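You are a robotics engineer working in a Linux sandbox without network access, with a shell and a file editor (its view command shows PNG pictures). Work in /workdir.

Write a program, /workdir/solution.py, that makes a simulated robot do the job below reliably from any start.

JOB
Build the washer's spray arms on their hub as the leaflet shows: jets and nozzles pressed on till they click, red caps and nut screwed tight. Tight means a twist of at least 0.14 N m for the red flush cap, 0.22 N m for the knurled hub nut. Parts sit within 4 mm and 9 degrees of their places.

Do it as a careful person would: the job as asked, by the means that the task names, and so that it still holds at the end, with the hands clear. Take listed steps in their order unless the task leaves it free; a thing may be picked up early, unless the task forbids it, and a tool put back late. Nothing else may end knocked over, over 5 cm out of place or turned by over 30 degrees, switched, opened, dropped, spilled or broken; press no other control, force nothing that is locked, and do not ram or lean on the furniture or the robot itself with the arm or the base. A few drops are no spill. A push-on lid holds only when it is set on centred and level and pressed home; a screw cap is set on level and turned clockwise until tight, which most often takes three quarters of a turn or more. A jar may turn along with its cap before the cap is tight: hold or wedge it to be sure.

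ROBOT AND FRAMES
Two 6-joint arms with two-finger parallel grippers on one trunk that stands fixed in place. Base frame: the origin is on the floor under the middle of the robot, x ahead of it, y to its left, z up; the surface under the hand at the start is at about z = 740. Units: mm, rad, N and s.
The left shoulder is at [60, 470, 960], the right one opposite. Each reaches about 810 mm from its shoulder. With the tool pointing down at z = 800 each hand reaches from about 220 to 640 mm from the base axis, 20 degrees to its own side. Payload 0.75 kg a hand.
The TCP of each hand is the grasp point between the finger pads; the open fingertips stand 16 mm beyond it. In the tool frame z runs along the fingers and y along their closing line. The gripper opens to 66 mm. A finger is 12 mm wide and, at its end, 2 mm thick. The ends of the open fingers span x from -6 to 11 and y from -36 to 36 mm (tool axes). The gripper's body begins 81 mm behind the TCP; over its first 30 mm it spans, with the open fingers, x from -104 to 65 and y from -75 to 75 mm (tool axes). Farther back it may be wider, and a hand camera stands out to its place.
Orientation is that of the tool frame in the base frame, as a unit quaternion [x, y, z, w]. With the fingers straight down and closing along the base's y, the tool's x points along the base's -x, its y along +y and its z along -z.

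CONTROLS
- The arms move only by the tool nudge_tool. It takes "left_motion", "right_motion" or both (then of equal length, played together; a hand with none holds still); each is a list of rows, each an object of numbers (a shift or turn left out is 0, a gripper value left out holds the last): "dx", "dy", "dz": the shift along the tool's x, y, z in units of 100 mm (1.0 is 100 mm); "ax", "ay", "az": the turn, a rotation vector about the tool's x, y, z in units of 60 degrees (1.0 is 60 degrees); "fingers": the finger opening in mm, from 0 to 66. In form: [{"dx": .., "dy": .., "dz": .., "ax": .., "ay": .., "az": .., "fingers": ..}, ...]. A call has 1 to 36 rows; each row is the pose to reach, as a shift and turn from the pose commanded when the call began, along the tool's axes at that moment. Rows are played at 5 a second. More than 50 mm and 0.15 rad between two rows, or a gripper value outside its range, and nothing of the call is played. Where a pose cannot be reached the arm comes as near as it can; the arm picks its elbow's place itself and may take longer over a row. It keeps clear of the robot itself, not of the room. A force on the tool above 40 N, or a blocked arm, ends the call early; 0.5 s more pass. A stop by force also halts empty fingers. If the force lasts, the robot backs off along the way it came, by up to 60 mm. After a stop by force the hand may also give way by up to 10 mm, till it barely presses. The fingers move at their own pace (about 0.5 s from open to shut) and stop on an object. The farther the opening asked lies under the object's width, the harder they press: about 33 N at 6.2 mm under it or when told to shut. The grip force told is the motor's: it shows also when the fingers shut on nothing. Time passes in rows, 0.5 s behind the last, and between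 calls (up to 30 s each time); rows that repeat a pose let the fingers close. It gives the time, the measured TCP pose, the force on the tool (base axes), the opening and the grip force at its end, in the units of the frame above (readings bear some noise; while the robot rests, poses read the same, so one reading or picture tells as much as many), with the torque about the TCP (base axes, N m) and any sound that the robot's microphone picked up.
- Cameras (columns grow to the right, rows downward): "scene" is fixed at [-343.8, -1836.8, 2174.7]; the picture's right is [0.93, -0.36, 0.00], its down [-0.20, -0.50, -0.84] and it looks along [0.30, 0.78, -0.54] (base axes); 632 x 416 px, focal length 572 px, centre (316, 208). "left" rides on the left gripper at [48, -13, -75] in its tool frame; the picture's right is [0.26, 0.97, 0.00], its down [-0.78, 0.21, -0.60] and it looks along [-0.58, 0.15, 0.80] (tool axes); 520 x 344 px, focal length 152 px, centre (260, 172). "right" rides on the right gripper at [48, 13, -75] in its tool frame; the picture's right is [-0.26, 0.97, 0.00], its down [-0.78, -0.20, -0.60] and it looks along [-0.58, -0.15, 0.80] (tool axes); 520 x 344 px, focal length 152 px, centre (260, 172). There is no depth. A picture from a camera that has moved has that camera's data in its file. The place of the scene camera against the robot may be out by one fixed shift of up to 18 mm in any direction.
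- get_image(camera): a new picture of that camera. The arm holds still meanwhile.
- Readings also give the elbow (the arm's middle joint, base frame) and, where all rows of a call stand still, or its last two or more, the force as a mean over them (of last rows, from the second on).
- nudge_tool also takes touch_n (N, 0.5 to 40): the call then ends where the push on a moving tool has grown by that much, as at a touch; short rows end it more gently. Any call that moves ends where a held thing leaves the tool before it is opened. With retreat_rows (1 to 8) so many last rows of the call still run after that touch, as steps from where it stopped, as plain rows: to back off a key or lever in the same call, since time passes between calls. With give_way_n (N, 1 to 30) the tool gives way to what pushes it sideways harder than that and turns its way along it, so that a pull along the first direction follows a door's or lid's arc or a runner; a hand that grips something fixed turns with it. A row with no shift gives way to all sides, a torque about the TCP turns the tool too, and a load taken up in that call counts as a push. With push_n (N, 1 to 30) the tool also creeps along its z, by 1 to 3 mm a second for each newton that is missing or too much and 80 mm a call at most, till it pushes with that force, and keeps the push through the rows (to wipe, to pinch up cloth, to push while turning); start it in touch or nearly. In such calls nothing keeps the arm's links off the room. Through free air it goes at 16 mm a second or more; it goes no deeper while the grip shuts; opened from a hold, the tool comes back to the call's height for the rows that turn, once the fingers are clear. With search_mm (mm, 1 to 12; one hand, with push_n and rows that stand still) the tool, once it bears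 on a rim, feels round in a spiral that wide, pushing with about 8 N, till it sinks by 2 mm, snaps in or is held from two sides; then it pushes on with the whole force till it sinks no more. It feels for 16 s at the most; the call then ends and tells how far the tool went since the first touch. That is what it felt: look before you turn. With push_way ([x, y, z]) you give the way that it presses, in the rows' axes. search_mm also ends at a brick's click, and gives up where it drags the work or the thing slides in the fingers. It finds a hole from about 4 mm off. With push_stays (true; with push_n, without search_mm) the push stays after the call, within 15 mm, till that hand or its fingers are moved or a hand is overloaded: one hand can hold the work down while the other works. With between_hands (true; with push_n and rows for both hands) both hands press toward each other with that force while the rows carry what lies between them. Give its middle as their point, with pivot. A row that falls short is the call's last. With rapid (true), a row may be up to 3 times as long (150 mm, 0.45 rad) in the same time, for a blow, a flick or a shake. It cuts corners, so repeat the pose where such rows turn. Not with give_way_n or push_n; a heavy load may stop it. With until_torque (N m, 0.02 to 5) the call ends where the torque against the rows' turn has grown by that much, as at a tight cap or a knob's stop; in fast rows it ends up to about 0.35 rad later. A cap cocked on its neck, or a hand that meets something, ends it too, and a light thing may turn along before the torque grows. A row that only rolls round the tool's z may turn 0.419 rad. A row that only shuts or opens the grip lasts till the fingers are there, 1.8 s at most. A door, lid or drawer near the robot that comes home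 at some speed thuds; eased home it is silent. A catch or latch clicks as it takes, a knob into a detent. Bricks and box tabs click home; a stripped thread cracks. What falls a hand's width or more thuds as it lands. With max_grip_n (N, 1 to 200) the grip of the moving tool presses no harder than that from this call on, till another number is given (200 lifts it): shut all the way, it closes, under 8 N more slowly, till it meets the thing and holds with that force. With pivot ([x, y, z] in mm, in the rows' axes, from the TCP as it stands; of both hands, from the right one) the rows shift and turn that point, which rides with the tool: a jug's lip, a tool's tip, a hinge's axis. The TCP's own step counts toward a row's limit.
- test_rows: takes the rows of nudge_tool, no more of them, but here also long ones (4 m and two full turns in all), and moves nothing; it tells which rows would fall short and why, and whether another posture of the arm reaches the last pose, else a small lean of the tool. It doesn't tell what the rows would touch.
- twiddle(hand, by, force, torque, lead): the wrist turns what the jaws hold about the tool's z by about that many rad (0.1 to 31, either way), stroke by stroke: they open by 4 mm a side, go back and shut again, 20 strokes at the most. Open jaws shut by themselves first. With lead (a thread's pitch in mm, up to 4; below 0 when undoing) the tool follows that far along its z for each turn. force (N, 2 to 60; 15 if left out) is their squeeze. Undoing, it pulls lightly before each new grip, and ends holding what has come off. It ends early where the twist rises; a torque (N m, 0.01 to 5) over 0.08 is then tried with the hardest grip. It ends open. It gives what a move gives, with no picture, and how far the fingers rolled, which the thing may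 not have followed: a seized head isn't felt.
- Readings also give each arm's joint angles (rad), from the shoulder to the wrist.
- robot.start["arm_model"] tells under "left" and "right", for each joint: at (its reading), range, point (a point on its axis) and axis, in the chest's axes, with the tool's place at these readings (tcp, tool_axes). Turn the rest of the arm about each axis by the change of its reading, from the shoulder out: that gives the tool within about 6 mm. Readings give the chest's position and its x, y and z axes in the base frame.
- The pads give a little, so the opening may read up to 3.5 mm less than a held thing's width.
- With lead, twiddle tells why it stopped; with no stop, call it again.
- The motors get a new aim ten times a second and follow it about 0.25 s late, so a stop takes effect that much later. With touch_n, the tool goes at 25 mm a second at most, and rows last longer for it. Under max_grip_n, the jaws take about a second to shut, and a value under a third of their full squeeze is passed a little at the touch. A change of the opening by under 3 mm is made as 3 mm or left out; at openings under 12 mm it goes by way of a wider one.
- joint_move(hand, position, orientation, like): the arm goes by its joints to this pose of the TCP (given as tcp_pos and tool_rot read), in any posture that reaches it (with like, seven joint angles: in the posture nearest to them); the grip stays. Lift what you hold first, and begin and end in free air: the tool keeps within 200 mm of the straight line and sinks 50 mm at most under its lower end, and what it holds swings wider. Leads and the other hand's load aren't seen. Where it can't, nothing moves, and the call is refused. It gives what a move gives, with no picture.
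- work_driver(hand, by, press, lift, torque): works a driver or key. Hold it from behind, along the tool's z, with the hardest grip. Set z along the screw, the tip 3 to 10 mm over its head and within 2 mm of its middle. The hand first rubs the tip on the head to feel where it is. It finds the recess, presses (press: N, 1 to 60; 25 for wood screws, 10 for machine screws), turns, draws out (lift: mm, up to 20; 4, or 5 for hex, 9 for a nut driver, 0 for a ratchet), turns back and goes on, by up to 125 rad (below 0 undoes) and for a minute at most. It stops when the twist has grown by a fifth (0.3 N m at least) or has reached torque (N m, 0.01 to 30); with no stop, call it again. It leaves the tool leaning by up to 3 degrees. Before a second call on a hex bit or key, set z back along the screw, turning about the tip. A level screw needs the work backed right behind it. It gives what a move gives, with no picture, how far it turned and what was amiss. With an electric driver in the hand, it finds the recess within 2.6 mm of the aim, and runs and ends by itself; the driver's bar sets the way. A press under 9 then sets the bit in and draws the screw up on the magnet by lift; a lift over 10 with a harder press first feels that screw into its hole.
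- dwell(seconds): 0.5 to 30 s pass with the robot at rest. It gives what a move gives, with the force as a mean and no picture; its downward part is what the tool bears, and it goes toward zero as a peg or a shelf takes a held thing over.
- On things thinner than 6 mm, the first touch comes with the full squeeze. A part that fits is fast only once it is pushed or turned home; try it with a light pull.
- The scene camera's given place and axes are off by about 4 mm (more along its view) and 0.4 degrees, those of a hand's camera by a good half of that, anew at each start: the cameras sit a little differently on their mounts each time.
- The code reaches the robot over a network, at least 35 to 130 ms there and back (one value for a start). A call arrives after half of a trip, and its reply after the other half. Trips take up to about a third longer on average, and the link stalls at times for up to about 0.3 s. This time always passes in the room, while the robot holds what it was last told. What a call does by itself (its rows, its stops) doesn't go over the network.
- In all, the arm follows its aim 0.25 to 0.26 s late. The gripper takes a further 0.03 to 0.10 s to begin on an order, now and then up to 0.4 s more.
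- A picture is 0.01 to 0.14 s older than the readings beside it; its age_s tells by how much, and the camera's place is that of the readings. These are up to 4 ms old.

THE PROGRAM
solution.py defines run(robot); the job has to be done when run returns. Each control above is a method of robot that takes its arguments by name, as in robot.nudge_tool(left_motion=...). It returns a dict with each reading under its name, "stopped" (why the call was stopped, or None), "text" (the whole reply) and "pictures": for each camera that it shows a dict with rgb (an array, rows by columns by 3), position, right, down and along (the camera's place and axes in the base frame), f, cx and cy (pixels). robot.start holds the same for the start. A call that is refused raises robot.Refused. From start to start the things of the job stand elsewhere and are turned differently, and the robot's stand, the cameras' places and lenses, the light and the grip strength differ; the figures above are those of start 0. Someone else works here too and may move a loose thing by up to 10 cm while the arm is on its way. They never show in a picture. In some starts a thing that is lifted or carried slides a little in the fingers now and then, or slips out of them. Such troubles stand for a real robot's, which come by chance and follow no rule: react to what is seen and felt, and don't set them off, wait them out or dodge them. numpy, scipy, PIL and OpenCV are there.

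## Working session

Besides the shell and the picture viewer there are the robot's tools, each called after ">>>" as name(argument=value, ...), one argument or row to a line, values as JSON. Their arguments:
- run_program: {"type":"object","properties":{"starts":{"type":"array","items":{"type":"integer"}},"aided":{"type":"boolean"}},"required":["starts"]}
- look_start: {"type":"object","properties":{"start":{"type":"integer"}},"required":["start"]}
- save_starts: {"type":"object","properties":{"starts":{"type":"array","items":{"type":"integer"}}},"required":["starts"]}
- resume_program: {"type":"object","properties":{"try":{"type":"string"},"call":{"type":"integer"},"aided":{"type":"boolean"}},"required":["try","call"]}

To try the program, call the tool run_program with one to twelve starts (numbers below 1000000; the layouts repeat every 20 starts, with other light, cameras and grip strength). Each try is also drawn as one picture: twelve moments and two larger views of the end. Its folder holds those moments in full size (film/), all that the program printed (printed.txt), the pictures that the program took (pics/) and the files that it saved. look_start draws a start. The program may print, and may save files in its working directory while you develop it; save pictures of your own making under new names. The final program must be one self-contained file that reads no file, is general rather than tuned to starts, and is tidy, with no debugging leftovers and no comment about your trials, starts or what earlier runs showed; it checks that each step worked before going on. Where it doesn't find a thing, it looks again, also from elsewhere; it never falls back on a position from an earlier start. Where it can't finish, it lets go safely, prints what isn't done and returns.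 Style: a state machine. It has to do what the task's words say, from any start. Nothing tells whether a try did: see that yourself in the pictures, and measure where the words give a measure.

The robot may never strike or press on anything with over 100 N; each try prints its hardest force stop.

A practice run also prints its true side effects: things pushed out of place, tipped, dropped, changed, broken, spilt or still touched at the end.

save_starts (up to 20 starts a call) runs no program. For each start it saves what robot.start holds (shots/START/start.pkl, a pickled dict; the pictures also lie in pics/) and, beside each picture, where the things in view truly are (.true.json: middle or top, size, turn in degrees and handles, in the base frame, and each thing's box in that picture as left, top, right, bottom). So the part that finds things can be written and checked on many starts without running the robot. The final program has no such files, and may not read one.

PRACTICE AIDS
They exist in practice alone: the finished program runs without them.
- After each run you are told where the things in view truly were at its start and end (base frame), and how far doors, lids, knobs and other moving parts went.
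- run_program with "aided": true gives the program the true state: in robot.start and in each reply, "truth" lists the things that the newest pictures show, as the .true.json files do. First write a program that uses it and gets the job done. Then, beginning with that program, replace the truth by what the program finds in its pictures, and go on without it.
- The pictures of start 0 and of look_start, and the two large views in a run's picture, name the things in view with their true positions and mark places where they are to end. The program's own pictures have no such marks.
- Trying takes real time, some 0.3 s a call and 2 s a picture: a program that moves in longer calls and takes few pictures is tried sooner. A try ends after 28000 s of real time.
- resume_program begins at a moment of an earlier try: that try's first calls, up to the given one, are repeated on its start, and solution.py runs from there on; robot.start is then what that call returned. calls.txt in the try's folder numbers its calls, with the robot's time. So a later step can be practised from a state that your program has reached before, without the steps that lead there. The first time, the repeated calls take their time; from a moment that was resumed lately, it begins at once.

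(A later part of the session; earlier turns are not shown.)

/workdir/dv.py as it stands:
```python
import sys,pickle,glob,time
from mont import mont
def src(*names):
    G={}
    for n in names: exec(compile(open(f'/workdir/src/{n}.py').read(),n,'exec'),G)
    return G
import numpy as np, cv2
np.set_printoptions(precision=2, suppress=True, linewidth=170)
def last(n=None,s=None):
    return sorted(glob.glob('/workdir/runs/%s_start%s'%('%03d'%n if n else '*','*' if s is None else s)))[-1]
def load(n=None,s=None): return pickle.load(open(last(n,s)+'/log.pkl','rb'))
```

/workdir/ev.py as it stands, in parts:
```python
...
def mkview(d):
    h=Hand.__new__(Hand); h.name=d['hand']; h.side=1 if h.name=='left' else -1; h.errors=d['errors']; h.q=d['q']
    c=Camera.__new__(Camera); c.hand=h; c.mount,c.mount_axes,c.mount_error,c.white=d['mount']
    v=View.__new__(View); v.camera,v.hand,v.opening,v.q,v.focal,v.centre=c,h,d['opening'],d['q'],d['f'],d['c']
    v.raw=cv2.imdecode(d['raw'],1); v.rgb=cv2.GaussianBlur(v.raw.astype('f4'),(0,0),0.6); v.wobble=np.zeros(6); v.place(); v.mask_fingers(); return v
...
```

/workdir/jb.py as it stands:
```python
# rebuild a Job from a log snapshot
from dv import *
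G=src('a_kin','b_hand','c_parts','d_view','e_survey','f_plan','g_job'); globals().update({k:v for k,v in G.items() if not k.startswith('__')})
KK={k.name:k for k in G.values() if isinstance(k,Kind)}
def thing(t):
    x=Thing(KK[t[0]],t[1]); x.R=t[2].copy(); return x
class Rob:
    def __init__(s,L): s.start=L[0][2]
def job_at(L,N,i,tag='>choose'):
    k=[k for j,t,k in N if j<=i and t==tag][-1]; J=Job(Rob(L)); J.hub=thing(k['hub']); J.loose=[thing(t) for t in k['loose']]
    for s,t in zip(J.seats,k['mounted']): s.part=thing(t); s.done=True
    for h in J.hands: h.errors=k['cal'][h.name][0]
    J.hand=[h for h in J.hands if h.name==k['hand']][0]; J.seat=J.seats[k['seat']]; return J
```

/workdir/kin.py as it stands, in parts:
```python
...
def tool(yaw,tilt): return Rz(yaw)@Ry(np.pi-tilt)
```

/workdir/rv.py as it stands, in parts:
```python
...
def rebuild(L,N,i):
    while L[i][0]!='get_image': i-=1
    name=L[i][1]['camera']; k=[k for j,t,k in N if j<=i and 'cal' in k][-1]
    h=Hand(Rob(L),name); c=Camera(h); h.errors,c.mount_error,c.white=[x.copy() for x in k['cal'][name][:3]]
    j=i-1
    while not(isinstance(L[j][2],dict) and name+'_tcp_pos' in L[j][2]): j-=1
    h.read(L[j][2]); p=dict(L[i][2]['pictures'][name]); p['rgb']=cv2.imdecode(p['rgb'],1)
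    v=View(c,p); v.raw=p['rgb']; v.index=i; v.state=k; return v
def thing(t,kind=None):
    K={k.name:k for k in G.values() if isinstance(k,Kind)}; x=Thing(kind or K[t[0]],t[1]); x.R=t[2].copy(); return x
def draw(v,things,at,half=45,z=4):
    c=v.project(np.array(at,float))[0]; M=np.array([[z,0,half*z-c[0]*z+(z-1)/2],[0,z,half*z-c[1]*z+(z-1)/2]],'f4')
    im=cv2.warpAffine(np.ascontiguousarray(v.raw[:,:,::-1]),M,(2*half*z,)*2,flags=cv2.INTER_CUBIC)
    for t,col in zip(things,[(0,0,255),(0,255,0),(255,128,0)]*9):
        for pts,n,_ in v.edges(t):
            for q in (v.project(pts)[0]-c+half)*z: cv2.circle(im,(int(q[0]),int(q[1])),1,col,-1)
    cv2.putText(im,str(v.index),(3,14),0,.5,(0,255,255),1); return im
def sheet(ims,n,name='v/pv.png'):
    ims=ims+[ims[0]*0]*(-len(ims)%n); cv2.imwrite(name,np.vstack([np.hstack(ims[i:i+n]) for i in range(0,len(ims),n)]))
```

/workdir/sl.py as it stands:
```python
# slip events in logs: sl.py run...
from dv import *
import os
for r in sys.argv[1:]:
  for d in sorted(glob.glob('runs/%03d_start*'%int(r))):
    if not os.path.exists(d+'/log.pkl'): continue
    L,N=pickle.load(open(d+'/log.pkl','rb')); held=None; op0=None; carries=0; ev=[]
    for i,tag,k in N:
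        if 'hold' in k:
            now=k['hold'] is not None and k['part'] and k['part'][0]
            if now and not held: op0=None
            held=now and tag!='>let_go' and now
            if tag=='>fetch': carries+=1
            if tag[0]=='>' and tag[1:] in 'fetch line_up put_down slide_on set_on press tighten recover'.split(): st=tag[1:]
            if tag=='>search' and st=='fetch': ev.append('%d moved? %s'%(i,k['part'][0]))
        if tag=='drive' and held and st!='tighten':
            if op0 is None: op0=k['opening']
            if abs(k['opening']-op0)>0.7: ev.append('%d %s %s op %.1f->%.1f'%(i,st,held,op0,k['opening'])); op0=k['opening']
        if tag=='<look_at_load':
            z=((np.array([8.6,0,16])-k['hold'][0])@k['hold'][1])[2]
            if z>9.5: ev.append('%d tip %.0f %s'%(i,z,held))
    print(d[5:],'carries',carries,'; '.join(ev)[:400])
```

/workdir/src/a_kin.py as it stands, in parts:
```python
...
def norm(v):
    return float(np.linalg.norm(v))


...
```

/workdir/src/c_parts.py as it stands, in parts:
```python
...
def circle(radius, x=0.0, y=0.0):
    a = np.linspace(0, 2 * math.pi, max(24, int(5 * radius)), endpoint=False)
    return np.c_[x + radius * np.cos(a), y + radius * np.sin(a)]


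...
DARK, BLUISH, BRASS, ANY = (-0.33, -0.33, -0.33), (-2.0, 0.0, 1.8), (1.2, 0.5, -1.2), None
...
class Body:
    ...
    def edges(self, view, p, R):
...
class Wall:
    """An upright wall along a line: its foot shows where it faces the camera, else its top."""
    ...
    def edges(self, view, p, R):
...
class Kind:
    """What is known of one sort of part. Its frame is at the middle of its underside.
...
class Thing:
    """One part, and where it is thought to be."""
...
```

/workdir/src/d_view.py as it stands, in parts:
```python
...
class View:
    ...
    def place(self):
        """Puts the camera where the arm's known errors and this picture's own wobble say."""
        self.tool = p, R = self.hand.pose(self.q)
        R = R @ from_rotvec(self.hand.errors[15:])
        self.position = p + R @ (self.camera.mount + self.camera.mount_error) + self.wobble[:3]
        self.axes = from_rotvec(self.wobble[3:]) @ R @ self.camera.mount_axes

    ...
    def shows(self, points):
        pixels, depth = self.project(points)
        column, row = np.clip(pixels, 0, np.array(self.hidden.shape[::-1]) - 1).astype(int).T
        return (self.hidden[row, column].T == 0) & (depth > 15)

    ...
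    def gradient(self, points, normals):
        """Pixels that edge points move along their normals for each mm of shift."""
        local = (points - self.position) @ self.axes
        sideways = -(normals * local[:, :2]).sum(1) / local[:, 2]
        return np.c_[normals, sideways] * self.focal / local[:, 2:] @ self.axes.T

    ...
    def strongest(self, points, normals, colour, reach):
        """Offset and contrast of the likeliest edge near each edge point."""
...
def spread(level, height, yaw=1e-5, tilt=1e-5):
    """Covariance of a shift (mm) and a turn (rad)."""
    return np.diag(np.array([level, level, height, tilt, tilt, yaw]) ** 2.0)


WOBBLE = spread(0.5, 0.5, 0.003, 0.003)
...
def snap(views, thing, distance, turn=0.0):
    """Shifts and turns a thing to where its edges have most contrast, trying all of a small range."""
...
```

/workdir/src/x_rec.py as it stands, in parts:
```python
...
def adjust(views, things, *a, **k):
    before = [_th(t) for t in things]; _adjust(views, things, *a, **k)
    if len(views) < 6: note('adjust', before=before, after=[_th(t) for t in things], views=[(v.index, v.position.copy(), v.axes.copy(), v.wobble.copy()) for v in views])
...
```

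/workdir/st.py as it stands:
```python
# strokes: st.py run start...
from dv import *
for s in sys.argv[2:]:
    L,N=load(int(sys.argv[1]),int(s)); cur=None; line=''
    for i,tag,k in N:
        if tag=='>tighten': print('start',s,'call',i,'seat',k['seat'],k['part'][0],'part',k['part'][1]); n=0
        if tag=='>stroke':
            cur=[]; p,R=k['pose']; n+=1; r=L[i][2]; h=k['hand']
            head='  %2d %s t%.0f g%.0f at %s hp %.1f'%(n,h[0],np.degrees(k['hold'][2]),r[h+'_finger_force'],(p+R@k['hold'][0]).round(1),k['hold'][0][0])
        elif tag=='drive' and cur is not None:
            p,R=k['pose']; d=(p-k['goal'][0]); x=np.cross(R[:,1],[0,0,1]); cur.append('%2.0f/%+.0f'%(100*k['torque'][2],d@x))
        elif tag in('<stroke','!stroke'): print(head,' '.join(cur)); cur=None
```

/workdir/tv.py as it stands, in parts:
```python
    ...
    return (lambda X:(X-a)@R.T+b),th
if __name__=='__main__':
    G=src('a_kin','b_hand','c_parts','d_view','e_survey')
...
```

View /workdir/v/pv.png

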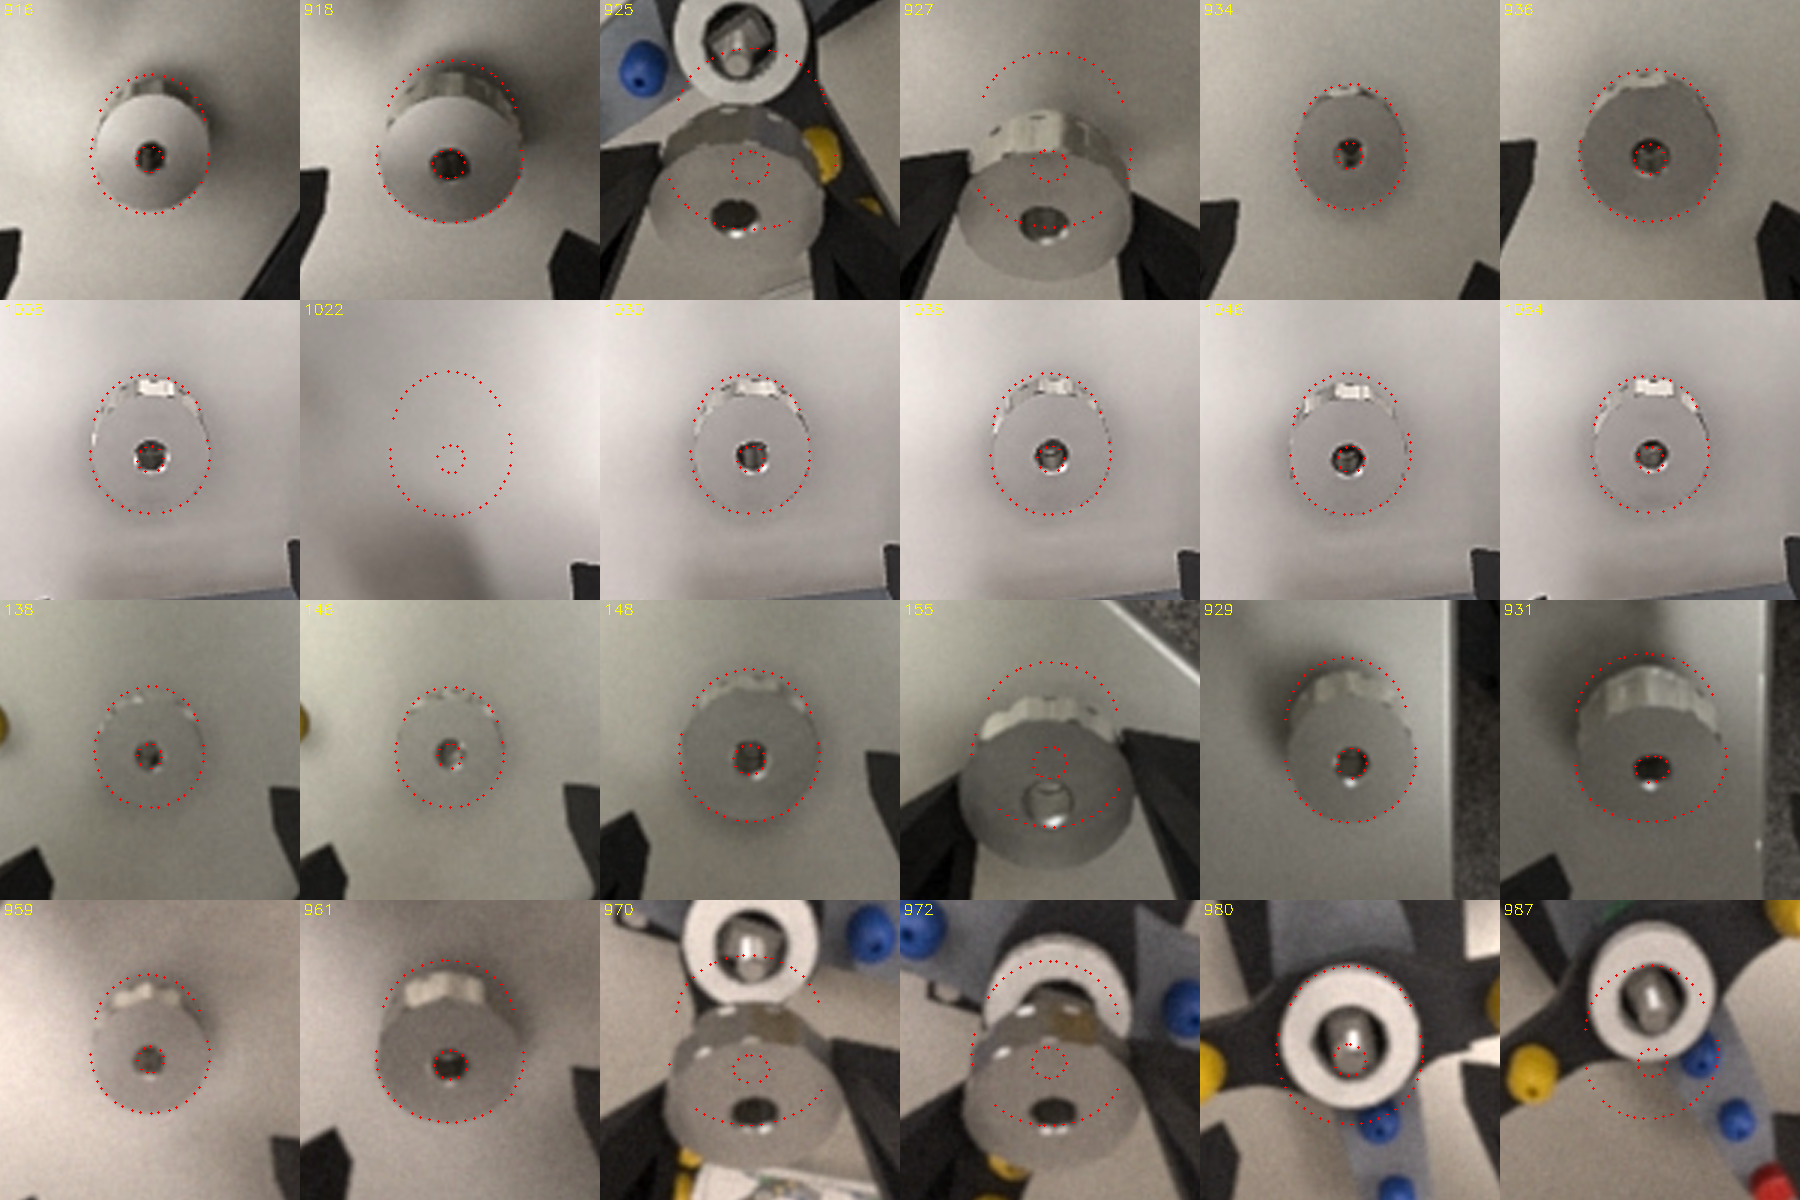

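```bash
cd /workdir && python3 tr.py 31 10 961 981 -a -d; python3 tr.py 31 10 1085 1118 -a -d | cut -c1-170; python3 st.py 31 1 5 6 | tail -12 | cut -c1-900
```

```text
   961 adj hub nut [302.7 -163.4 739.6] moved [0.9 -0.1 -0.3] [-0.0 0.0 0.0] m 0.77
   962 drive r at [304.0 -164.9 767.1] miss [0.3 -0.9 0.0] [0.0 0.0 -0.0] F [2 0 3] T [-0.10 0.06 0.02] op 51.9  
   963 drive r at [305.0 -162.6 763.2] miss [1.2 1.4 1.1] [0.4 -0.1 -0.0] F [-2 -4 3] T [-0.05 0.06 0.04] op 51.9  
   964 drive r at [305.8 -163.4 762.2] miss [2.1 0.5 0.1] [0.2 -0.2 -0.4] F [-1 -3 2] T [-0.07 0.03 0.02] op 51.9  
   965 drive r at [303.4 -164.4 761.6] miss [-0.3 -0.5 -0.5] [-0.0 0.1 -0.1] F [-3 -5 2] T [-0.08 0.08 0.05] op 51.9  
   967 drive r at [304.5 -162.8 761.6] miss [0.0 -0.0 0.0] [0.0 0.0 0.0] F [-0 1 -0] T [-0.08 0.02 0.01] op 35.1  
   968 drive r at [302.9 -162.0 753.4] miss [-0.5 0.0 -1.2] [0.0 0.1 -0.2] F [2 2 -5] T [0.07 -0.06 -0.05] op 35.1  
968 1588s >line_up  r seat 17
   969 drive r at [469.3 -199.0 909.4] miss [-0.3 -0.2 -1.6] [-0.4 0.0 -0.1] F [-7 -4 -2] T [0.01 0.00 -0.07] op 35.1  
   970 adj hub nut [472.8 -198.8 908.4] moved [3.5 1.4 -0.6] [5.6 -7.4 0.1] m 0.63
   970 adj hub nut [471.1 -199.1 907.2] moved [1.8 1.1 2.2] [1.0 -1.7 0.0] m 0.56
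   970 adj hub nut [468.5 -200.7 896.0] moved [-0.8 -0.5 -5.0] [-0.6 0.9 -0.0] m 0.30
   970 adj hub nut [469.2 -200.6 895.1] moved [-0.1 -0.4 -1.9] [-0.2 0.5 0.0] m 0.34
   970 adj hub nut [469.8 -200.4 894.2] moved [0.5 -0.2 1.2] [-0.3 0.8 0.0] m 0.35
   970 hold [2.3 -0.8 22.6] [0.0 -177.3 0.8]
   970 adj hub [468.9 -199.2 740.0] moved [-0.7 -0.5 -0.0] [-0.0 -0.0 -0.0] m 0.55
   971 drive r at [468.9 -199.5 883.0] miss [0.0 -0.3 0.0] [-0.1 0.1 -0.1] F [-6 -5 -2] T [0.05 -0.07 0.09] op 35.1  
   972 adj hub nut [470.7 -199.4 879.8] moved [1.6 0.8 -3.1] [0.2 -0.1 0.0] m 0.75
   972 adj hub nut [471.2 -199.4 878.9] moved [2.1 0.9 0.0] [0.1 0.1 0.0] m 0.79
   972 adj hub nut [471.7 -199.2 877.9] moved [2.6 1.0 3.1] [0.0 0.3 -0.0] m 0.78
   972 adj hub nut [469.1 -200.8 871.8] moved [-0.0 -0.6 0.9] [-0.3 0.6 -0.0] m 0.08
   972 adj hub nut [467.7 -201.3 864.5] moved [-1.4 -1.0 -2.3] [0.4 -0.7 0.0] m 0.25
   972 hold [0.7 -0.9 25.8] [0.0 -177.5 1.0]
   972 adj hub [468.6 -199.2 740.0] moved [-0.9 -0.5 0.0] [-0.0 -0.0 -0.0] m 0.60
   973 drive r at [467.8 -199.7 873.1] miss [-0.7 -0.4 0.0] [-0.2 0.1 -0.3] F [-1 -1 1] T [0.02 0.10 0.07] op 35.1  
973 1596s >slide_on  r seat 17
   974 drive r at [469.1 -198.7 864.6] miss [0.3 0.5 3.0] [0.0 -0.3 0.2] F [0 0 4] T [-0.02 0.09 -0.14] op 35.1  
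   975 drive r at [469.2 -198.6 864.5] miss [-0.1 0.1 4.5] [0.1 -0.3 0.2] F [-1 -1 6] T [-0.04 -0.02 -0.09] op 35.1  
   976 drive r at [469.0 -198.6 864.7] miss [-0.2 0.0 0.1] [0.0 0.0 0.0] F [-1 -1 -2] T [0.05 -0.14 -0.04] op 35.1  
   978 drive r at [469.8 -198.9 893.5] miss [0.5 -0.3 -0.0] [-0.1 -0.2 0.1] F [-0 0 -4] T [0.06 -0.04 -0.02] op 52.0  
978 1603s >tighten  r seat 17
   979 drive r at [469.2 -195.4 913.4] miss [-0.1 -0.2 0.9] [0.4 -0.2 -0.0] F [0 0 2] T [-0.08 0.05 -0.06] op 52.0  
   980 adj hub nut [468.7 -205.2 861.4] moved [-0.0 -0.6 -0.1] [-0.0 0.0 -0.0] m 0.47
980 1606s !straddle Setback('it is not on its seat')
980 1606s !tighten Setback('it is not on its seat')
980 1606s >recover  r seat 17
   981 drive r at [468.4 -195.8 913.5] miss [-0.8 -0.4 0.1] [-0.2 0.2 0.0] F [-4 -2 -2] T [0.01 -0.12 -0.02] op 52.0  
   1085 adj hub nut [360.8 -287.9 739.4] moved [0.0 0.1 -0.5] [0.0 -0.0 0.0] m 0.59
   1086 drive r at [360.7 -286.6 766.9] miss [-0.6 0.3 0.1] [-0.1 0.2 0.1] F [0 0 3] T [-0.01 0.10 0.00] op 52.0  
   1087 drive r at [360.3 -286.5 761.8] miss [-1.0 0.4 0.0] [-0.1 0.2 0.1] F [0 -0 3] T [-0.01 0.08 -0.01] op 52.0  
   1089 drive r at [360.1 -286.5 761.6] miss [-0.3 0.0 0.0] [-0.0 0.1 0.2] F [-1 -1 -0] T [0.03 -0.09 0.01] op 34.9  
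   1090 drive r at [358.7 -288.5 752.6] miss [-1.1 -1.0 -1.8] [-0.3 0.4 0.0] F [-1 -0 -6] T [0.01 -0.06 0.09] op 34.9  
1090 1822s >line_up  r seat 17
   1091 drive r at [469.5 -198.2 910.8] miss [-0.2 0.5 -0.2] [0.1 -0.1 0.1] F [-6 -5 -2] T [0.03 -0.06 0.03] op 34.9  
   1092 adj hub nut [473.0 -197.4 909.5] moved [3.3 1.9 -0.9] [1.3 -1.8 -0.0] m 0.69
   1092 adj hub nut [471.8 -197.8 909.8] moved [2.2 1.5 3.4] [0.6 -1.3 0.0] m 0.59
   1092 adj hub nut [469.5 -199.3 898.7] moved [-0.2 -0.0 -3.7] [-0.9 1.3 -0.0] m 0.21
   1092 adj hub nut [469.2 -199.8 898.5] moved [-0.4 -0.4 0.1] [0.5 -0.7 0.0] m 0.28
   1092 adj hub nut [470.1 -198.8 897.0] moved [0.4 0.5 2.6] [0.5 -0.9 0.0] m 0.27
   1092 hold [1.9 -0.2 23.2] [0.1 -170.2 0.2]
   1092 adj hub [468.9 -199.1 740.0] moved [-0.7 -0.4 0.0] [-0.0 -0.0 -0.0] m 0.57
   1093 drive r at [469.6 -199.2 883.2] miss [0.7 -0.1 0.1] [0.0 -0.2 0.1] F [1 0 2] T [0.01 0.05 0.03] op 34.9  
   1094 adj hub nut [472.6 -199.5 881.1] moved [2.8 0.7 -1.6] [3.7 -5.1 0.0] m 0.81
   1094 hold [-0.4 -1.1 25.3] [0.1 -176.5 0.7]
   1094 adj hub [468.8 -199.3 740.1] moved [-0.8 -0.6 0.1] [-0.0 -0.0 -0.0] m 0.60
   1095 drive r at [468.9 -199.4 873.8] miss [0.1 -0.2 0.7] [0.3 0.0 0.0] F [-7 -5 -1] T [0.05 -0.08 0.07] op 34.9  
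1095 1830s >slide_on  r seat 17
   1096 drive r at [470.6 -198.7 865.3] miss [1.8 0.5 3.8] [0.2 -0.2 -0.1] F [2 0 7] T [0.00 0.12 0.06] op 34.9  
   1097 drive r at [472.6 -199.7 864.8] miss [1.8 -0.5 3.2] [0.3 -0.1 -0.1] F [1 -1 5] T [0.01 0.13 0.08] op 34.9  
   1098 drive r at [472.7 -199.7 864.8] miss [0.0 -0.1 4.7] [0.3 -0.1 -0.1] F [-3 -4 6] T [-0.01 0.12 0.04] op 34.9  
   1099 drive r at [472.0 -200.0 865.2] miss [-0.6 -0.3 0.4] [-0.1 0.2 -0.0] F [-4 -2 -1] T [-0.01 -0.05 -0.02] op 34.9  
   1101 drive r at [473.5 -198.8 894.3] miss [0.8 0.9 0.6] [-0.1 0.2 0.1] F [0 0 -3] T [0.04 -0.03 -0.04] op 51.9  
1101 1838s >tighten  r seat 17
   1102 drive r at [468.0 -195.4 911.3] miss [-1.3 -0.2 -1.2] [0.1 0.6 0.5] F [-4 -3 0] T [-0.03 0.07 -0.09] op 51.9  
   1103 adj hub nut [467.2 -208.8 861.5] moved [0.1 -0.1 -0.0] [0.0 0.0 0.0] m 0.57
   1104 drive r at [468.0 -203.6 884.0] miss [1.0 1.7 1.6] [0.0 -0.3 -0.1] F [0 1 2] T [0.01 0.07 -0.11] op 51.9  
   1105 adj hub nut [466.6 -208.9 861.3] moved [0.2 -0.9 -0.2] [0.0 0.0 -0.0] m 0.54
   1106 drive r at [466.6 -205.4 882.8] miss [0.2 -0.0 0.5] [0.2 0.1 0.3] F [-1 -0 2] T [-0.02 0.04 -0.10] op 51.9  
   1108 drive r at [466.5 -205.9 882.6] miss [-0.4 -0.1 0.2] [-0.0 0.2 -0.0] F [-3 -2 -1] T [-0.02 -0.14 -0.04] op 36.4  
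   1109 drive r at [464.3 -207.8 861.7] miss [-2.2 1.2 0.2] [0.1 0.3 0.3] F [-1 -0 -1] T [-0.01 0.04 0.10] op 36.4  
   1110 drive r at [462.3 -205.9 861.3] miss [-4.1 3.1 -0.3] [0.0 0.7 0.5] F [-8 -3 2] T [-0.08 0.14 0.14] op 36.4  
   1111 drive r at [460.8 -203.7 861.5] miss [-5.5 5.2 -0.0] [0.3 0.7 0.6] F [-7 -1 4] T [-0.13 0.23 0.09] op 36.4  
   1112 drive r at [459.7 -201.3 861.4] miss [-6.6 7.6 -0.1] [0.3 0.7 0.8] F [-12 -2 1] T [0.04 0.08 0.13] op 36.4  
   1113 drive r at [459.3 -198.8 861.5] miss [-7.1 10.0 -0.0] [0.4 0.7 0.9] F [-9 -1 1] T [-0.09 0.14 0.08] op 36.4  
   1114 drive r at [459.2 -197.8 861.5] miss [-0.0 0.9 -0.1] [0.3 0.0 -0.2] F [2 3 -0] T [-0.08 0.05 -0.03] op 36.4  
   1116 drive r at [460.0 -199.0 863.4] miss [0.7 -0.5 1.9] [-0.0 -0.2 -0.1] F [4 3 -2] T [0.08 -0.07 -0.11] op 51.4  
   1117 adj hub nut [462.6 -199.2 861.2] moved [0.1 0.5 -0.0] [-0.0 -0.0 0.0] m 0.34
1117 1862s !tighten Setback('it is not seen between the fingers')
1117 1862s >recover  r seat 17
   1118 drive r at [459.4 -194.3 884.5] miss [-0.3 1.5 0.0] [0.4 0.1 0.1] F [2 3 -0] T [-0.08 0.03 -0.07] op 51.4  
   7 r t0 g33 at [ 511.2 -197.3  803.7] hp 2.5 14/+0 11/+1 12/+1 13/+1 15/+1 10/+2  9/+2 12/+2
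   8 r t0 g33 at [ 512.6 -197.4  803.5] hp 4.2  7/+1  9/+2 11/+0 10/+0 13/+0 12/+0 10/+1 10/+1
   9 r t0 g33 at [ 511.7 -197.5  803.2] hp 3.0  8/+1 15/-0 32/+0
  10 r t0 g34 at [ 511.9 -197.8  802.9] hp 2.7 29/+1 55/+0
start 6 call 949 seat 17 hub nut part [520.01 -44.03 854.  ]
start 6 call 960 seat 17 hub nut part [521.09 -42.55 858.3 ]
start 6 call 969 seat 17 hub nut part [521.13 -40.51 855.4 ]
start 6 call 998 seat 17 hub nut part [522.07 -41.66 857.22]
start 6 call 1009 seat 17 hub nut part [521.88 -40.96 856.43]
   1 r t35 g33 at [520.7 -44.8 861.3] hp 11.0 11/+0  6/+0  7/+0 12/+1 11/+0 11/+1
start 6 call 1034 seat 17 hub nut part [521.49 -39.93 854.52]
   1 r t35 g33 at [520.7 -44.6 861. ] hp 9.0 10/+0  8/+0  8/+1  6/+0  9/+0  9/+0
```

```bash
cd /workdir && cat > /tmp/n3.py <<'E'
import sys; sys.path.insert(0,'/workdir')
from rv import *
ims=[]
for s,c in ((1,925),(1,927),(10,970),(10,1092),(6,939),(6,941),(6,973),(5,1576),(5,1578),(1,943),(1,945),(1,1211)):
    L,N=load(31,s)
    v=rebuild(L,N,c); A=[a for j,t,a in N if t=='adjust' and j==c and a['after'][0][0]=='hub nut']
    t=thing(A[0]['before'][0]); u=thing(A[0]['after'][0]); print(s,c,A[0]['after'][0][1]-t.p,A[0]['after'][0][3])
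    ims.append(draw(v,[t,u],t.p+[0,0,10],half=50,z=4))
sheet(ims,4)
E
python3 /tmp/n3.py
```

```text
1 925 [-0.07 -0.05  1.93] 0.32075471698113206
1 927 [ 1.99 -2.69  0.03] 0.62
10 970 [ 3.45  1.38 -0.64] 0.6326530612244898
10 1092 [ 3.34  1.94 -0.9 ] 0.6875
6 939 [ 1.33  0.95 -0.26] 0.6875
6 941 [ 0.52  0.51 -0.67] 0.5957446808510638
6 973 [ 0.85  0.78 -0.24] 0.4423076923076923
5 1576 [ 1.37  1.01 -1.43] 0.6078431372549019
5 1578 [ 0.59  0.46 -0.9 ] 0.5714285714285714
1 943 [ 1.21 -0.85 -2.64] 0.7755102040816326
1 945 [ 0.58 -0.28 -0.89] 0.8367346938775511
1 1211 [ 0.4   0.02 -0.12] 0.8405797101449275
```

View /workdir/v/pv.png

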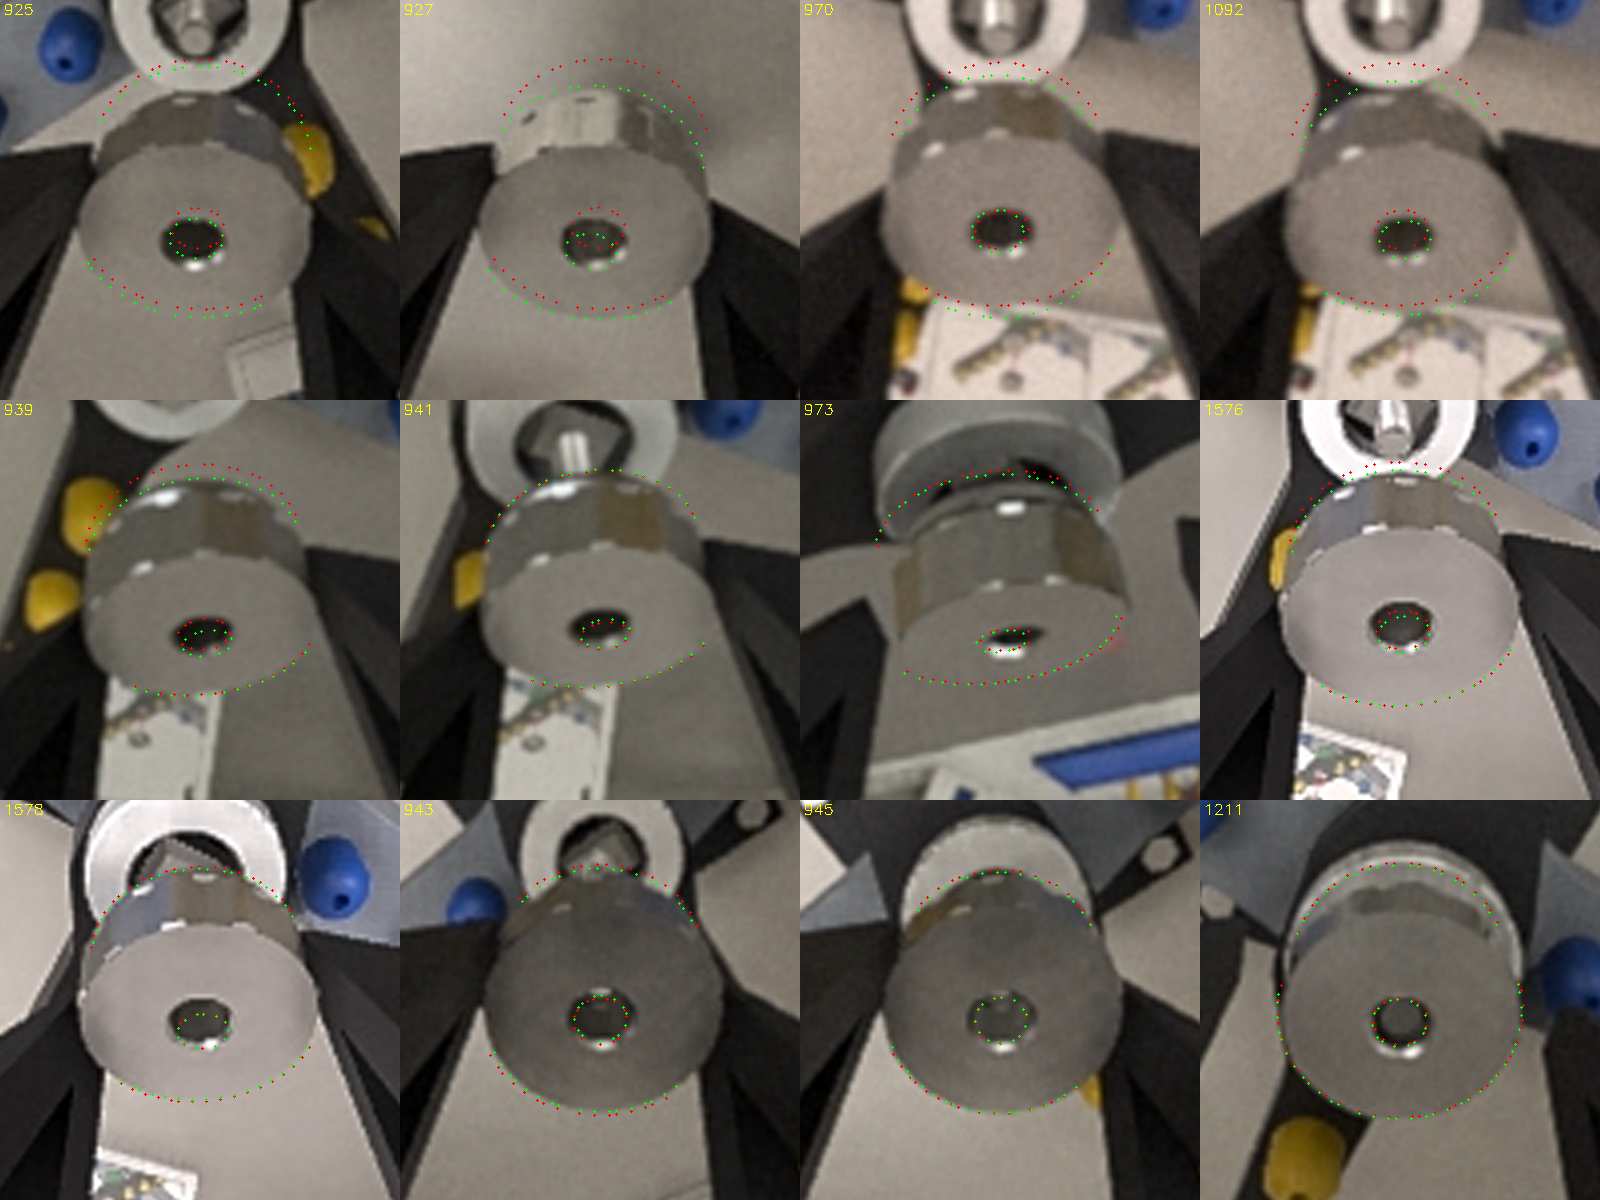

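```bash
cd /workdir && cat > nutcases.py <<'E'
from rv import *
import glob,os
cases=[]
for run,starts in ((29,(0,1,2,5,6,9,10,15)),(31,(1,5,6,10,15,0,2,9))):
  for s in starts:
    try: L,N=load(run,s)
    except Exception as e: continue
    cur=None; n={}
    done=set()
    for j,t,a in N:
        if t in('>fetch','>look_at_load','>straddle','>tighten','>search','>check'): cur=t; k=a
        if t=='<straddle': cur='>tighten'
        if t=='adjust' and a['after'][0][0]=='hub nut' and len(a['views'])<3 and j not in done and cur!='>search':
            done.add(j); n[cur]=n.get(cur,0)+1
            if n[cur]>6: continue
            v=rebuild(L,N,j); h=v.hand; c=v.camera
            T=[t for t in L[v.index][2].get('truth',[]) if 'nut' in t['name']]
            cases.append(dict(run=run,start=s,call=j,what=cur[1:],before=a['before'][0],after=a['after'][0],truth=T and T[0],hub=k['hub'],
               view=dict(hand=h.name,errors=h.errors,q=v.q,mount=(c.mount,c.mount_axes,c.mount_error,c.white),opening=v.opening,f=v.focal,c=v.centre,raw=L[v.index][2]['pictures'][h.name]['rgb'])))
    print(run,s,n,flush=True)
pickle.dump(cases,open('v/nut.pkl','wb'))
E
python3 nutcases.py
```

```text
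29 0 {}
29 1 {}
29 2 {}
29 5 {}
29 6 {'>fetch': 2, '>look_at_load': 1}
29 9 {}
29 10 {}
29 15 {}
31 1 {'>fetch': 4, '>look_at_load': 4, '>straddle': 1, '>tighten': 18, '>check': 1}
31 5 {'>fetch': 71, '>look_at_load': 2, '>straddle': 5, '>tighten': 28, '>check': 1}
31 6 {'>fetch': 8, '>look_at_load': 3, '>straddle': 6, '>tighten': 7}
31 10 {'>fetch': 13, '>look_at_load': 6, '>straddle': 6, '>tighten': 3}
31 15 {'>fetch': 5}
31 0 {}
31 2 {}
31 9 {}
```

```bash
cd /workdir && cat > nutfit.py <<'E'
from ev import *
C=pickle.load(open('v/nut.pkl','rb'))
bad={(5,1022),(10,980),(10,987),(10,1075),(15,911),(15,937),(15,963),(6,982),(6,988),(6,994)}
C=[c for c in C if (c['start'],c['call']) not in bad and not(c['start']==10 and c['what'] in('straddle','tighten'))]
V=[mkview(c['view']) for c in C]
def model(rb,zf,rt,rh,hole=DARK,top=True):
    return Kind("hub nut",36,36,17,[Wall(circle(rb),zf,17,ANY)]+[Wall(circle(rt),17,17,ANY)]*top+[Wall(circle(rh),17,17,hole)])
def fit(kind,c,v):
    t=Thing(kind,c['before'][1]); t.R=c['before'][2].copy(); v.wobble=np.zeros(6); v.place()
    if c['what']=='look_at_load':
        R=v.tool[1]; ax=block_diag(R,R)
        adjust([v],[t],(6,4,3,2,1.5),[ax@np.diag(np.array((1.2,0.5,2.0,0.015,0.05,0.015))**2)@ax.T],[WOBBLE*1e-4])
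    else:
        snap([v],t,4); adjust([v],[t],(3,2,1.5),[spread(3,0.7)],[WOBBLE*.02])
    return t
if __name__=='__main__':
  kind=model(17.7,3.5,17.4,4.5)
  res={}
  for c,v in zip(C,V):
    t=fit(kind,c,v); out=[]
    for n,piece in enumerate(kind.pieces):
        pts,nor=piece.edges(v,t.p,t.R); ok=v.shows(pts); pts,nor=pts[ok],nor[ok]
        if len(pts)<3: continue
        off,con=v.strongest(pts,nor,piece.colour,2.5); g=v.gradient(pts,nor); loc=(pts-t.p)@t.R
        rad_=np.c_[loc[:,:2]/np.linalg.norm(loc[:,:2],axis=1)[:,None],np.zeros(len(loc))]@t.R.T
        eye=(v.position-t.p); near=rad_@eye>np.hypot(*loc[0,:2])
        for m,nm in((near,'near'),(~near,'far')):
            good=m&(con>0.05)
            if m.sum()>2: res.setdefault((c['what'],n,nm),[]).append((good.sum()/m.sum(),np.median(off[good]/(g*rad_).sum(1)[good]) if good.sum()>2 else np.nan))
    res.setdefault((c['what'],'all',''),[]).append((t.match,t.p[2]-c['before'][1][2]))
  for k in sorted(res,key=str):
    x=np.array(res[k]); print(k,len(x),'seen %.2f min %.2f'%(x[:,0].mean(),x[:,0].min()),'off %.2f sd %.2f'%(np.nanmedian(x[:,1]),np.nanstd(x[:,1])))
E
python3 nutfit.py
```

```text
('check', 'all', '') 2 seen 0.83 min 0.80 off -0.02 sd 0.02
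('check', 0, 'far') 2 seen 0.83 min 0.70 off 0.03 sd 0.03
('check', 0, 'near') 2 seen 0.92 min 0.84 off -0.38 sd 0.11
('check', 1, 'far') 2 seen 0.80 min 0.64 off 0.32 sd 0.00
('check', 1, 'near') 2 seen 0.87 min 0.74 off 0.32 sd 0.04
('check', 2, 'far') 2 seen 1.00 min 1.00 off -0.43 sd 0.04
('check', 2, 'near') 2 seen 1.00 min 1.00 off 0.59 sd 0.06
('fetch', 'all', '') 24 seen 0.61 min 0.10 off -0.09 sd 0.16
('fetch', 0, 'far') 24 seen 0.52 min 0.00 off -0.12 sd 0.31
('fetch', 0, 'near') 24 seen 0.83 min 0.09 off -0.46 sd 0.35
('fetch', 1, 'far') 24 seen 0.51 min 0.00 off 0.15 sd 0.25
('fetch', 1, 'near') 24 seen 0.83 min 0.09 off 0.05 sd 0.27
('fetch', 2, 'far') 24 seen 0.91 min 0.00 off -0.05 sd 0.28
('fetch', 2, 'near') 24 seen 0.92 min 0.00 off 0.51 sd 0.24
('look_at_load', 'all', '') 16 seen 0.78 min 0.63 off -0.32 sd 0.62
('look_at_load', 0, 'far') 16 seen 0.81 min 0.25 off -0.13 sd 0.26
('look_at_load', 0, 'near') 16 seen 0.97 min 0.83 off -0.10 sd 0.22
('look_at_load', 1, 'far') 16 seen 0.81 min 0.25 off 0.19 sd 0.25
('look_at_load', 1, 'near') 16 seen 0.92 min 0.53 off -0.05 sd 0.25
('look_at_load', 2, 'far') 16 seen 0.96 min 0.71 off -0.05 sd 0.47
('look_at_load', 2, 'near') 16 seen 0.99 min 0.86 off 0.27 sd 0.40
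('straddle', 'all', '') 12 seen 0.63 min 0.43 off -0.08 sd 0.12
('straddle', 0, 'far') 12 seen 0.53 min 0.26 off 0.02 sd 0.16
('straddle', 0, 'near') 12 seen 0.95 min 0.86 off -0.56 sd 0.19
('straddle', 1, 'far') 12 seen 0.55 min 0.32 off 0.27 sd 0.13
('straddle', 1, 'near') 12 seen 0.88 min 0.82 off 0.20 sd 0.22
('straddle', 2, 'far') 12 seen 0.92 min 0.00 off -0.39 sd 0.06
('straddle', 2, 'near') 12 seen 0.92 min 0.00 off 0.03 sd 0.35
('tighten', 'all', '') 18 seen 0.74 min 0.44 off -0.09 sd 0.49
('tighten', 0, 'far') 18 seen 0.75 min 0.23 off -0.02 sd 0.46
('tighten', 0, 'near') 18 seen 0.94 min 0.82 off -0.22 sd 0.23
('tighten', 1, 'far') 18 seen 0.75 min 0.27 off 0.27 sd 0.50
('tighten', 1, 'near') 18 seen 0.97 min 0.86 off 0.21 sd 0.59
('tighten', 2, 'far') 18 seen 0.99 min 0.83 off -0.61 sd 0.32
('tighten', 2, 'near') 18 seen 1.00 min 1.00 off 0.77 sd 0.69
```

```bash
cd /workdir && python3 ld.py 31 y 1 2 5 6 10 15 | cut -c1-150; python3 pr.py 31 1 2 5 | grep " y " | cut -c1-200; python3 sl.py 31 | tail
```

```text
1 706 r r50 vision(1.6,1.5) hand(0.5,-0.7) sum(2.1,0.8) yaw 1.0 tilts 0 0 !press
1 752 r r-50 vision(-1.1,0.1) hand(-0.4,-0.3) sum(-1.5,-0.2) yaw 1.0 tilts 0 1 !press
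1 789 r r-50 vision(-2.8,0.2) hand(-0.0,0.1) sum(-2.9,0.3) yaw 0.0 tilts 0 0 !press
2 823 r r90 vision(-0.4,-2.1) hand(0.7,-0.2) sum(0.3,-2.3) yaw 0.0 tilts 0 0 !press
2 922 r r-50 vision(0.2,-0.2) hand(-0.1,0.7) sum(0.1,0.5) yaw 0.0 tilts 0 128 !press
2 957 r r-50 vision(-2.0,-0.2) hand(0.0,0.6) sum(-2.0,0.4) yaw 0.0 tilts 0 128 !press
2 988 r r-50 vision(-2.3,-1.5) hand(-0.4,-0.4) sum(-2.7,-1.8) yaw 0.0 tilts 0 128 !press
2 1026 r r-50 vision(-0.4,-0.7) hand(-0.3,0.5) sum(-0.7,-0.2) yaw 1.0 tilts 0 86 !press
5 841 r r-50 vision(-1.6,0.8) hand(0.5,-0.1) sum(-1.1,0.7) yaw 0.0 tilts 0 1 !press
5 856 r r-50 vision(-2.6,1.5) hand(0.7,-0.2) sum(-1.9,1.3) yaw 0.0 tilts 0 3 !press
5 919 r r-90 vision(-40.2,1.1) hand(-0.7,-0.6) sum(-40.9,0.6) yaw 0.0 tilts 0 1 !set_on
r-130 n 5 fail 0 mean [-0.4 -0.3  0.3  0.2] sd [1.5 1.4 0.4 0.6]
r -90 n 6 fail 1 mean [-12.9   0.6  -0.5  -0.3] sd [18.8  1.1  0.5  0.5]
r -50 n13 fail 8 mean [-1.  -0.   0.1  0. ] sd [1.2 1.1 0.5 0.5]
r  50 n 7 fail 1 mean [ 0.5  0.2  0.5 -0.2] sd [1.3 0.8 0.6 0.7]
r  90 n 7 fail 1 mean [-0.3 -0.8  0.1 -0. ] sd [1.  1.1 0.8 0.5]
r 130 n 6 fail 0 mean [-0.1 -0.5 -0.   0.7] sd [0.7 1.  0.8 1.5]
1:655 y l r129 t35 g23 tip3| (0.7,-1.1,-5.8) 4N-7.1 8N-11.6* end(-0.3,-0.8) 
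1:680 y r r89 t35 g23 tip4| (-0.3,1.4,0.2) 4N-0.1 8N-1.5 12N-9.4* end(-1.2,0.2) 
1:706 y r r50 t44 g23 tip5| (1.1,1.7,6.2) 4N6.1 8N5.8 12N5.6 16N4.5 19N0.2 22N-1.4 end(-0.5,0.6) FAIL
1:722 y r r50 t44 g23 tip2| (0.0,3.8,5.3) 4N4.8 8N4.2 12N2.4 16N1.2 19N-3.2* end(-1.8,0.4) 
1:752 y r r49 t12 g23 tip6| (-2.1,-0.3,5.4) 4N5.0 8N5.0 12N3.7 16N3.3 19N0.1 22N-3.6 end(-1.5,1.9) FAIL
1:789 y r r48 t12 g23 tip4| (-1.9,-0.2,6.2) 4N6.1 8N5.8 12N5.4 16N4.2 19N3.3 22N-1.9 end(-0.6,2.0) FAIL
1:823 y r r50 t12 g23 tip4| (1.9,-1.6,4.3) 4N3.2 8N2.5 12N-0.0 16N-4.1* end(1.5,-0.2) 
1:848 y r r92 t44 g23 tip5| (-0.1,-0.9,-0.4) 4N-1.2 8N-2.4 12N-9.5* end(0.9,1.8) 
1:875 y l r131 t44 g23 tip4| (-1.1,1.9,-4.0) 4N-5.9 8N-6.7 12N-10.9 16N-16.5* end(1.1,-1.2) 
2:796 y r r128 t35 g32 tip5| (0.9,2.5,-3.8) 4N-6.7 8N-10.5 12N-14.8* end(-0.0,0.9) 
2:823 y r r88 t24 g33 tip3| (0.0,4.1,2.2) 4N0.5 8N0.5 12N-1.6 16N-3.3 19N-6.2 22N-13.3 end(-1.1,0.2) FAIL
2:862 y r r88 t24 g33 tip4| (0.8,1.5,-0.3) 4N-0.8 8N-4.3 12N-9.4* end(-0.1,0.8) 
2:889 y r r49 t24 g33 tip3| (1.0,1.0,5.9) 4N5.7 8N4.7 12N2.8 16N-2.3* end(-0.3,-0.3) 
2:922 y r r52 t12 g33 tip2| (1.3,-0.7,6.1) 4N5.7 8N5.0 12N4.6 16N4.3 19N3.6 22N2.2 end(1.1,-0.4) FAIL
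2:957 y r r50 t0 g33 tip6| (-0.5,-1.2,2.7) 4N1.7 8N1.2 12N1.0 16N0.7 19N0.6 22N-0.2 end(-0.3,-0.4) FAIL
2:988 y r r50 t0 g33 tip3| (-0.1,-0.3,5.2) 4N5.3 8N4.8 12N4.2 16N3.9 19N3.0 22N1.9 end(-1.3,-0.3) FAIL
2:1026 y r r52 t0 g33 tip2| (1.0,-0.1,4.8) 4N4.4 8N4.2 12N3.0 16N2.3 19N0.8 22N-1.9 end(1.1,-1.6) FAIL
5:760 y r r129 t35 g33 tip3| (0.1,3.1,-3.5) 4N-3.8 8N-6.2 12N-12.3* end(-0.8,1.2) 
5:790 y r r88 t24 g33 tip5| (-1.6,3.3,1.1) 4N1.2 8N-1.1 12N-9.5* end(0.2,-0.0) 
5:814 y r r49 t24 g33 tip4| (0.7,0.5,5.5) 4N5.4 8N3.4 12N-0.6* end(-0.2,-0.1) 
5:841 y r r50 t0 g33 tip4| (-1.7,1.3,6.8) 4N6.7 8N6.3 12N5.8 16N5.0 19N3.8 22N3.0 end(-2.8,1.6) FAIL
5:856 y r r50 t0 g33 tip3| (-0.9,1.4,5.7) 4N5.4 8N5.1 12N4.6 16N3.7 19N2.9 22N1.7 end(-0.4,2.1) FAIL
5:892 y r r50 t0 g33 tip3| (2.0,-1.4,4.2) 4N3.9 8N3.1 12N0.9 16N-3.0* end(1.8,-0.8) 
5:919 y r r90 t12 g33 tip3| (0.6,-4.5,2.3) 4N2.9 end(0.8,-2.5) FAIL
5:931 y r r91 t12 g33 tip3| (2.4,0.6,0.6) 4N0.5 8N0.5 12N-2.0 16N-6.9* end(2.4,2.5) 
5:959 y r r130 t12 g32 tip6| (1.6,-0.7,-5.9) 4N-7.7 8N-10.3 12N-14.3* end(1.2,0.5) 
031_start0 carries 6 201 moved? blue jet
031_start1 carries 23 
031_start10 carries 34 131 tip 11 wash arm; 746 moved? rinse arm; 933 put_down white ring op 38.9->37.9; 996 moved? hub nut; 1005 moved? hub nut; 1013 moved? hub nut; 1021 moved? hub nut; 1031 moved? hub nut; 1075 moved? hub nut
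031_start15 carries 26 893 moved? hub nut; 911 moved? hub nut; 937 moved? hub nut; 963 moved? hub nut
031_start2 carries 28 90 line_up white ring op 38.9->38.1; 216 moved? blue jet; 831 press yellow nozzle op 14.8->14.0; 902 moved? yellow nozzle; 969 tip 10 yellow nozzle
031_start5 carries 92 1005 moved? hub nut; 1022 moved? hub nut; 1030 moved? hub nut; 1038 moved? hub nut; 1046 moved? hub nut; 1054 moved? hub nut; 1062 moved? hub nut; 1070 moved? hub nut; 1078 moved? hub nut; 1086 moved? hub nut; 1094 moved? hub nut; 1102 moved? hub nut; 1110 moved? hub nut; 1118 moved? hub nut; 1126 moved? hub nut; 1134 moved? hub nut; 1142 moved? hub nut; 1150 moved? hub nut; 1158 moved? hub nut; 1
031_start6 carries 29 138 moved? hub nut; 982 moved? hub nut; 988 moved? hub nut; 994 moved? hub nut
031_start9 carries 11 106 moved? yellow nozzle
```

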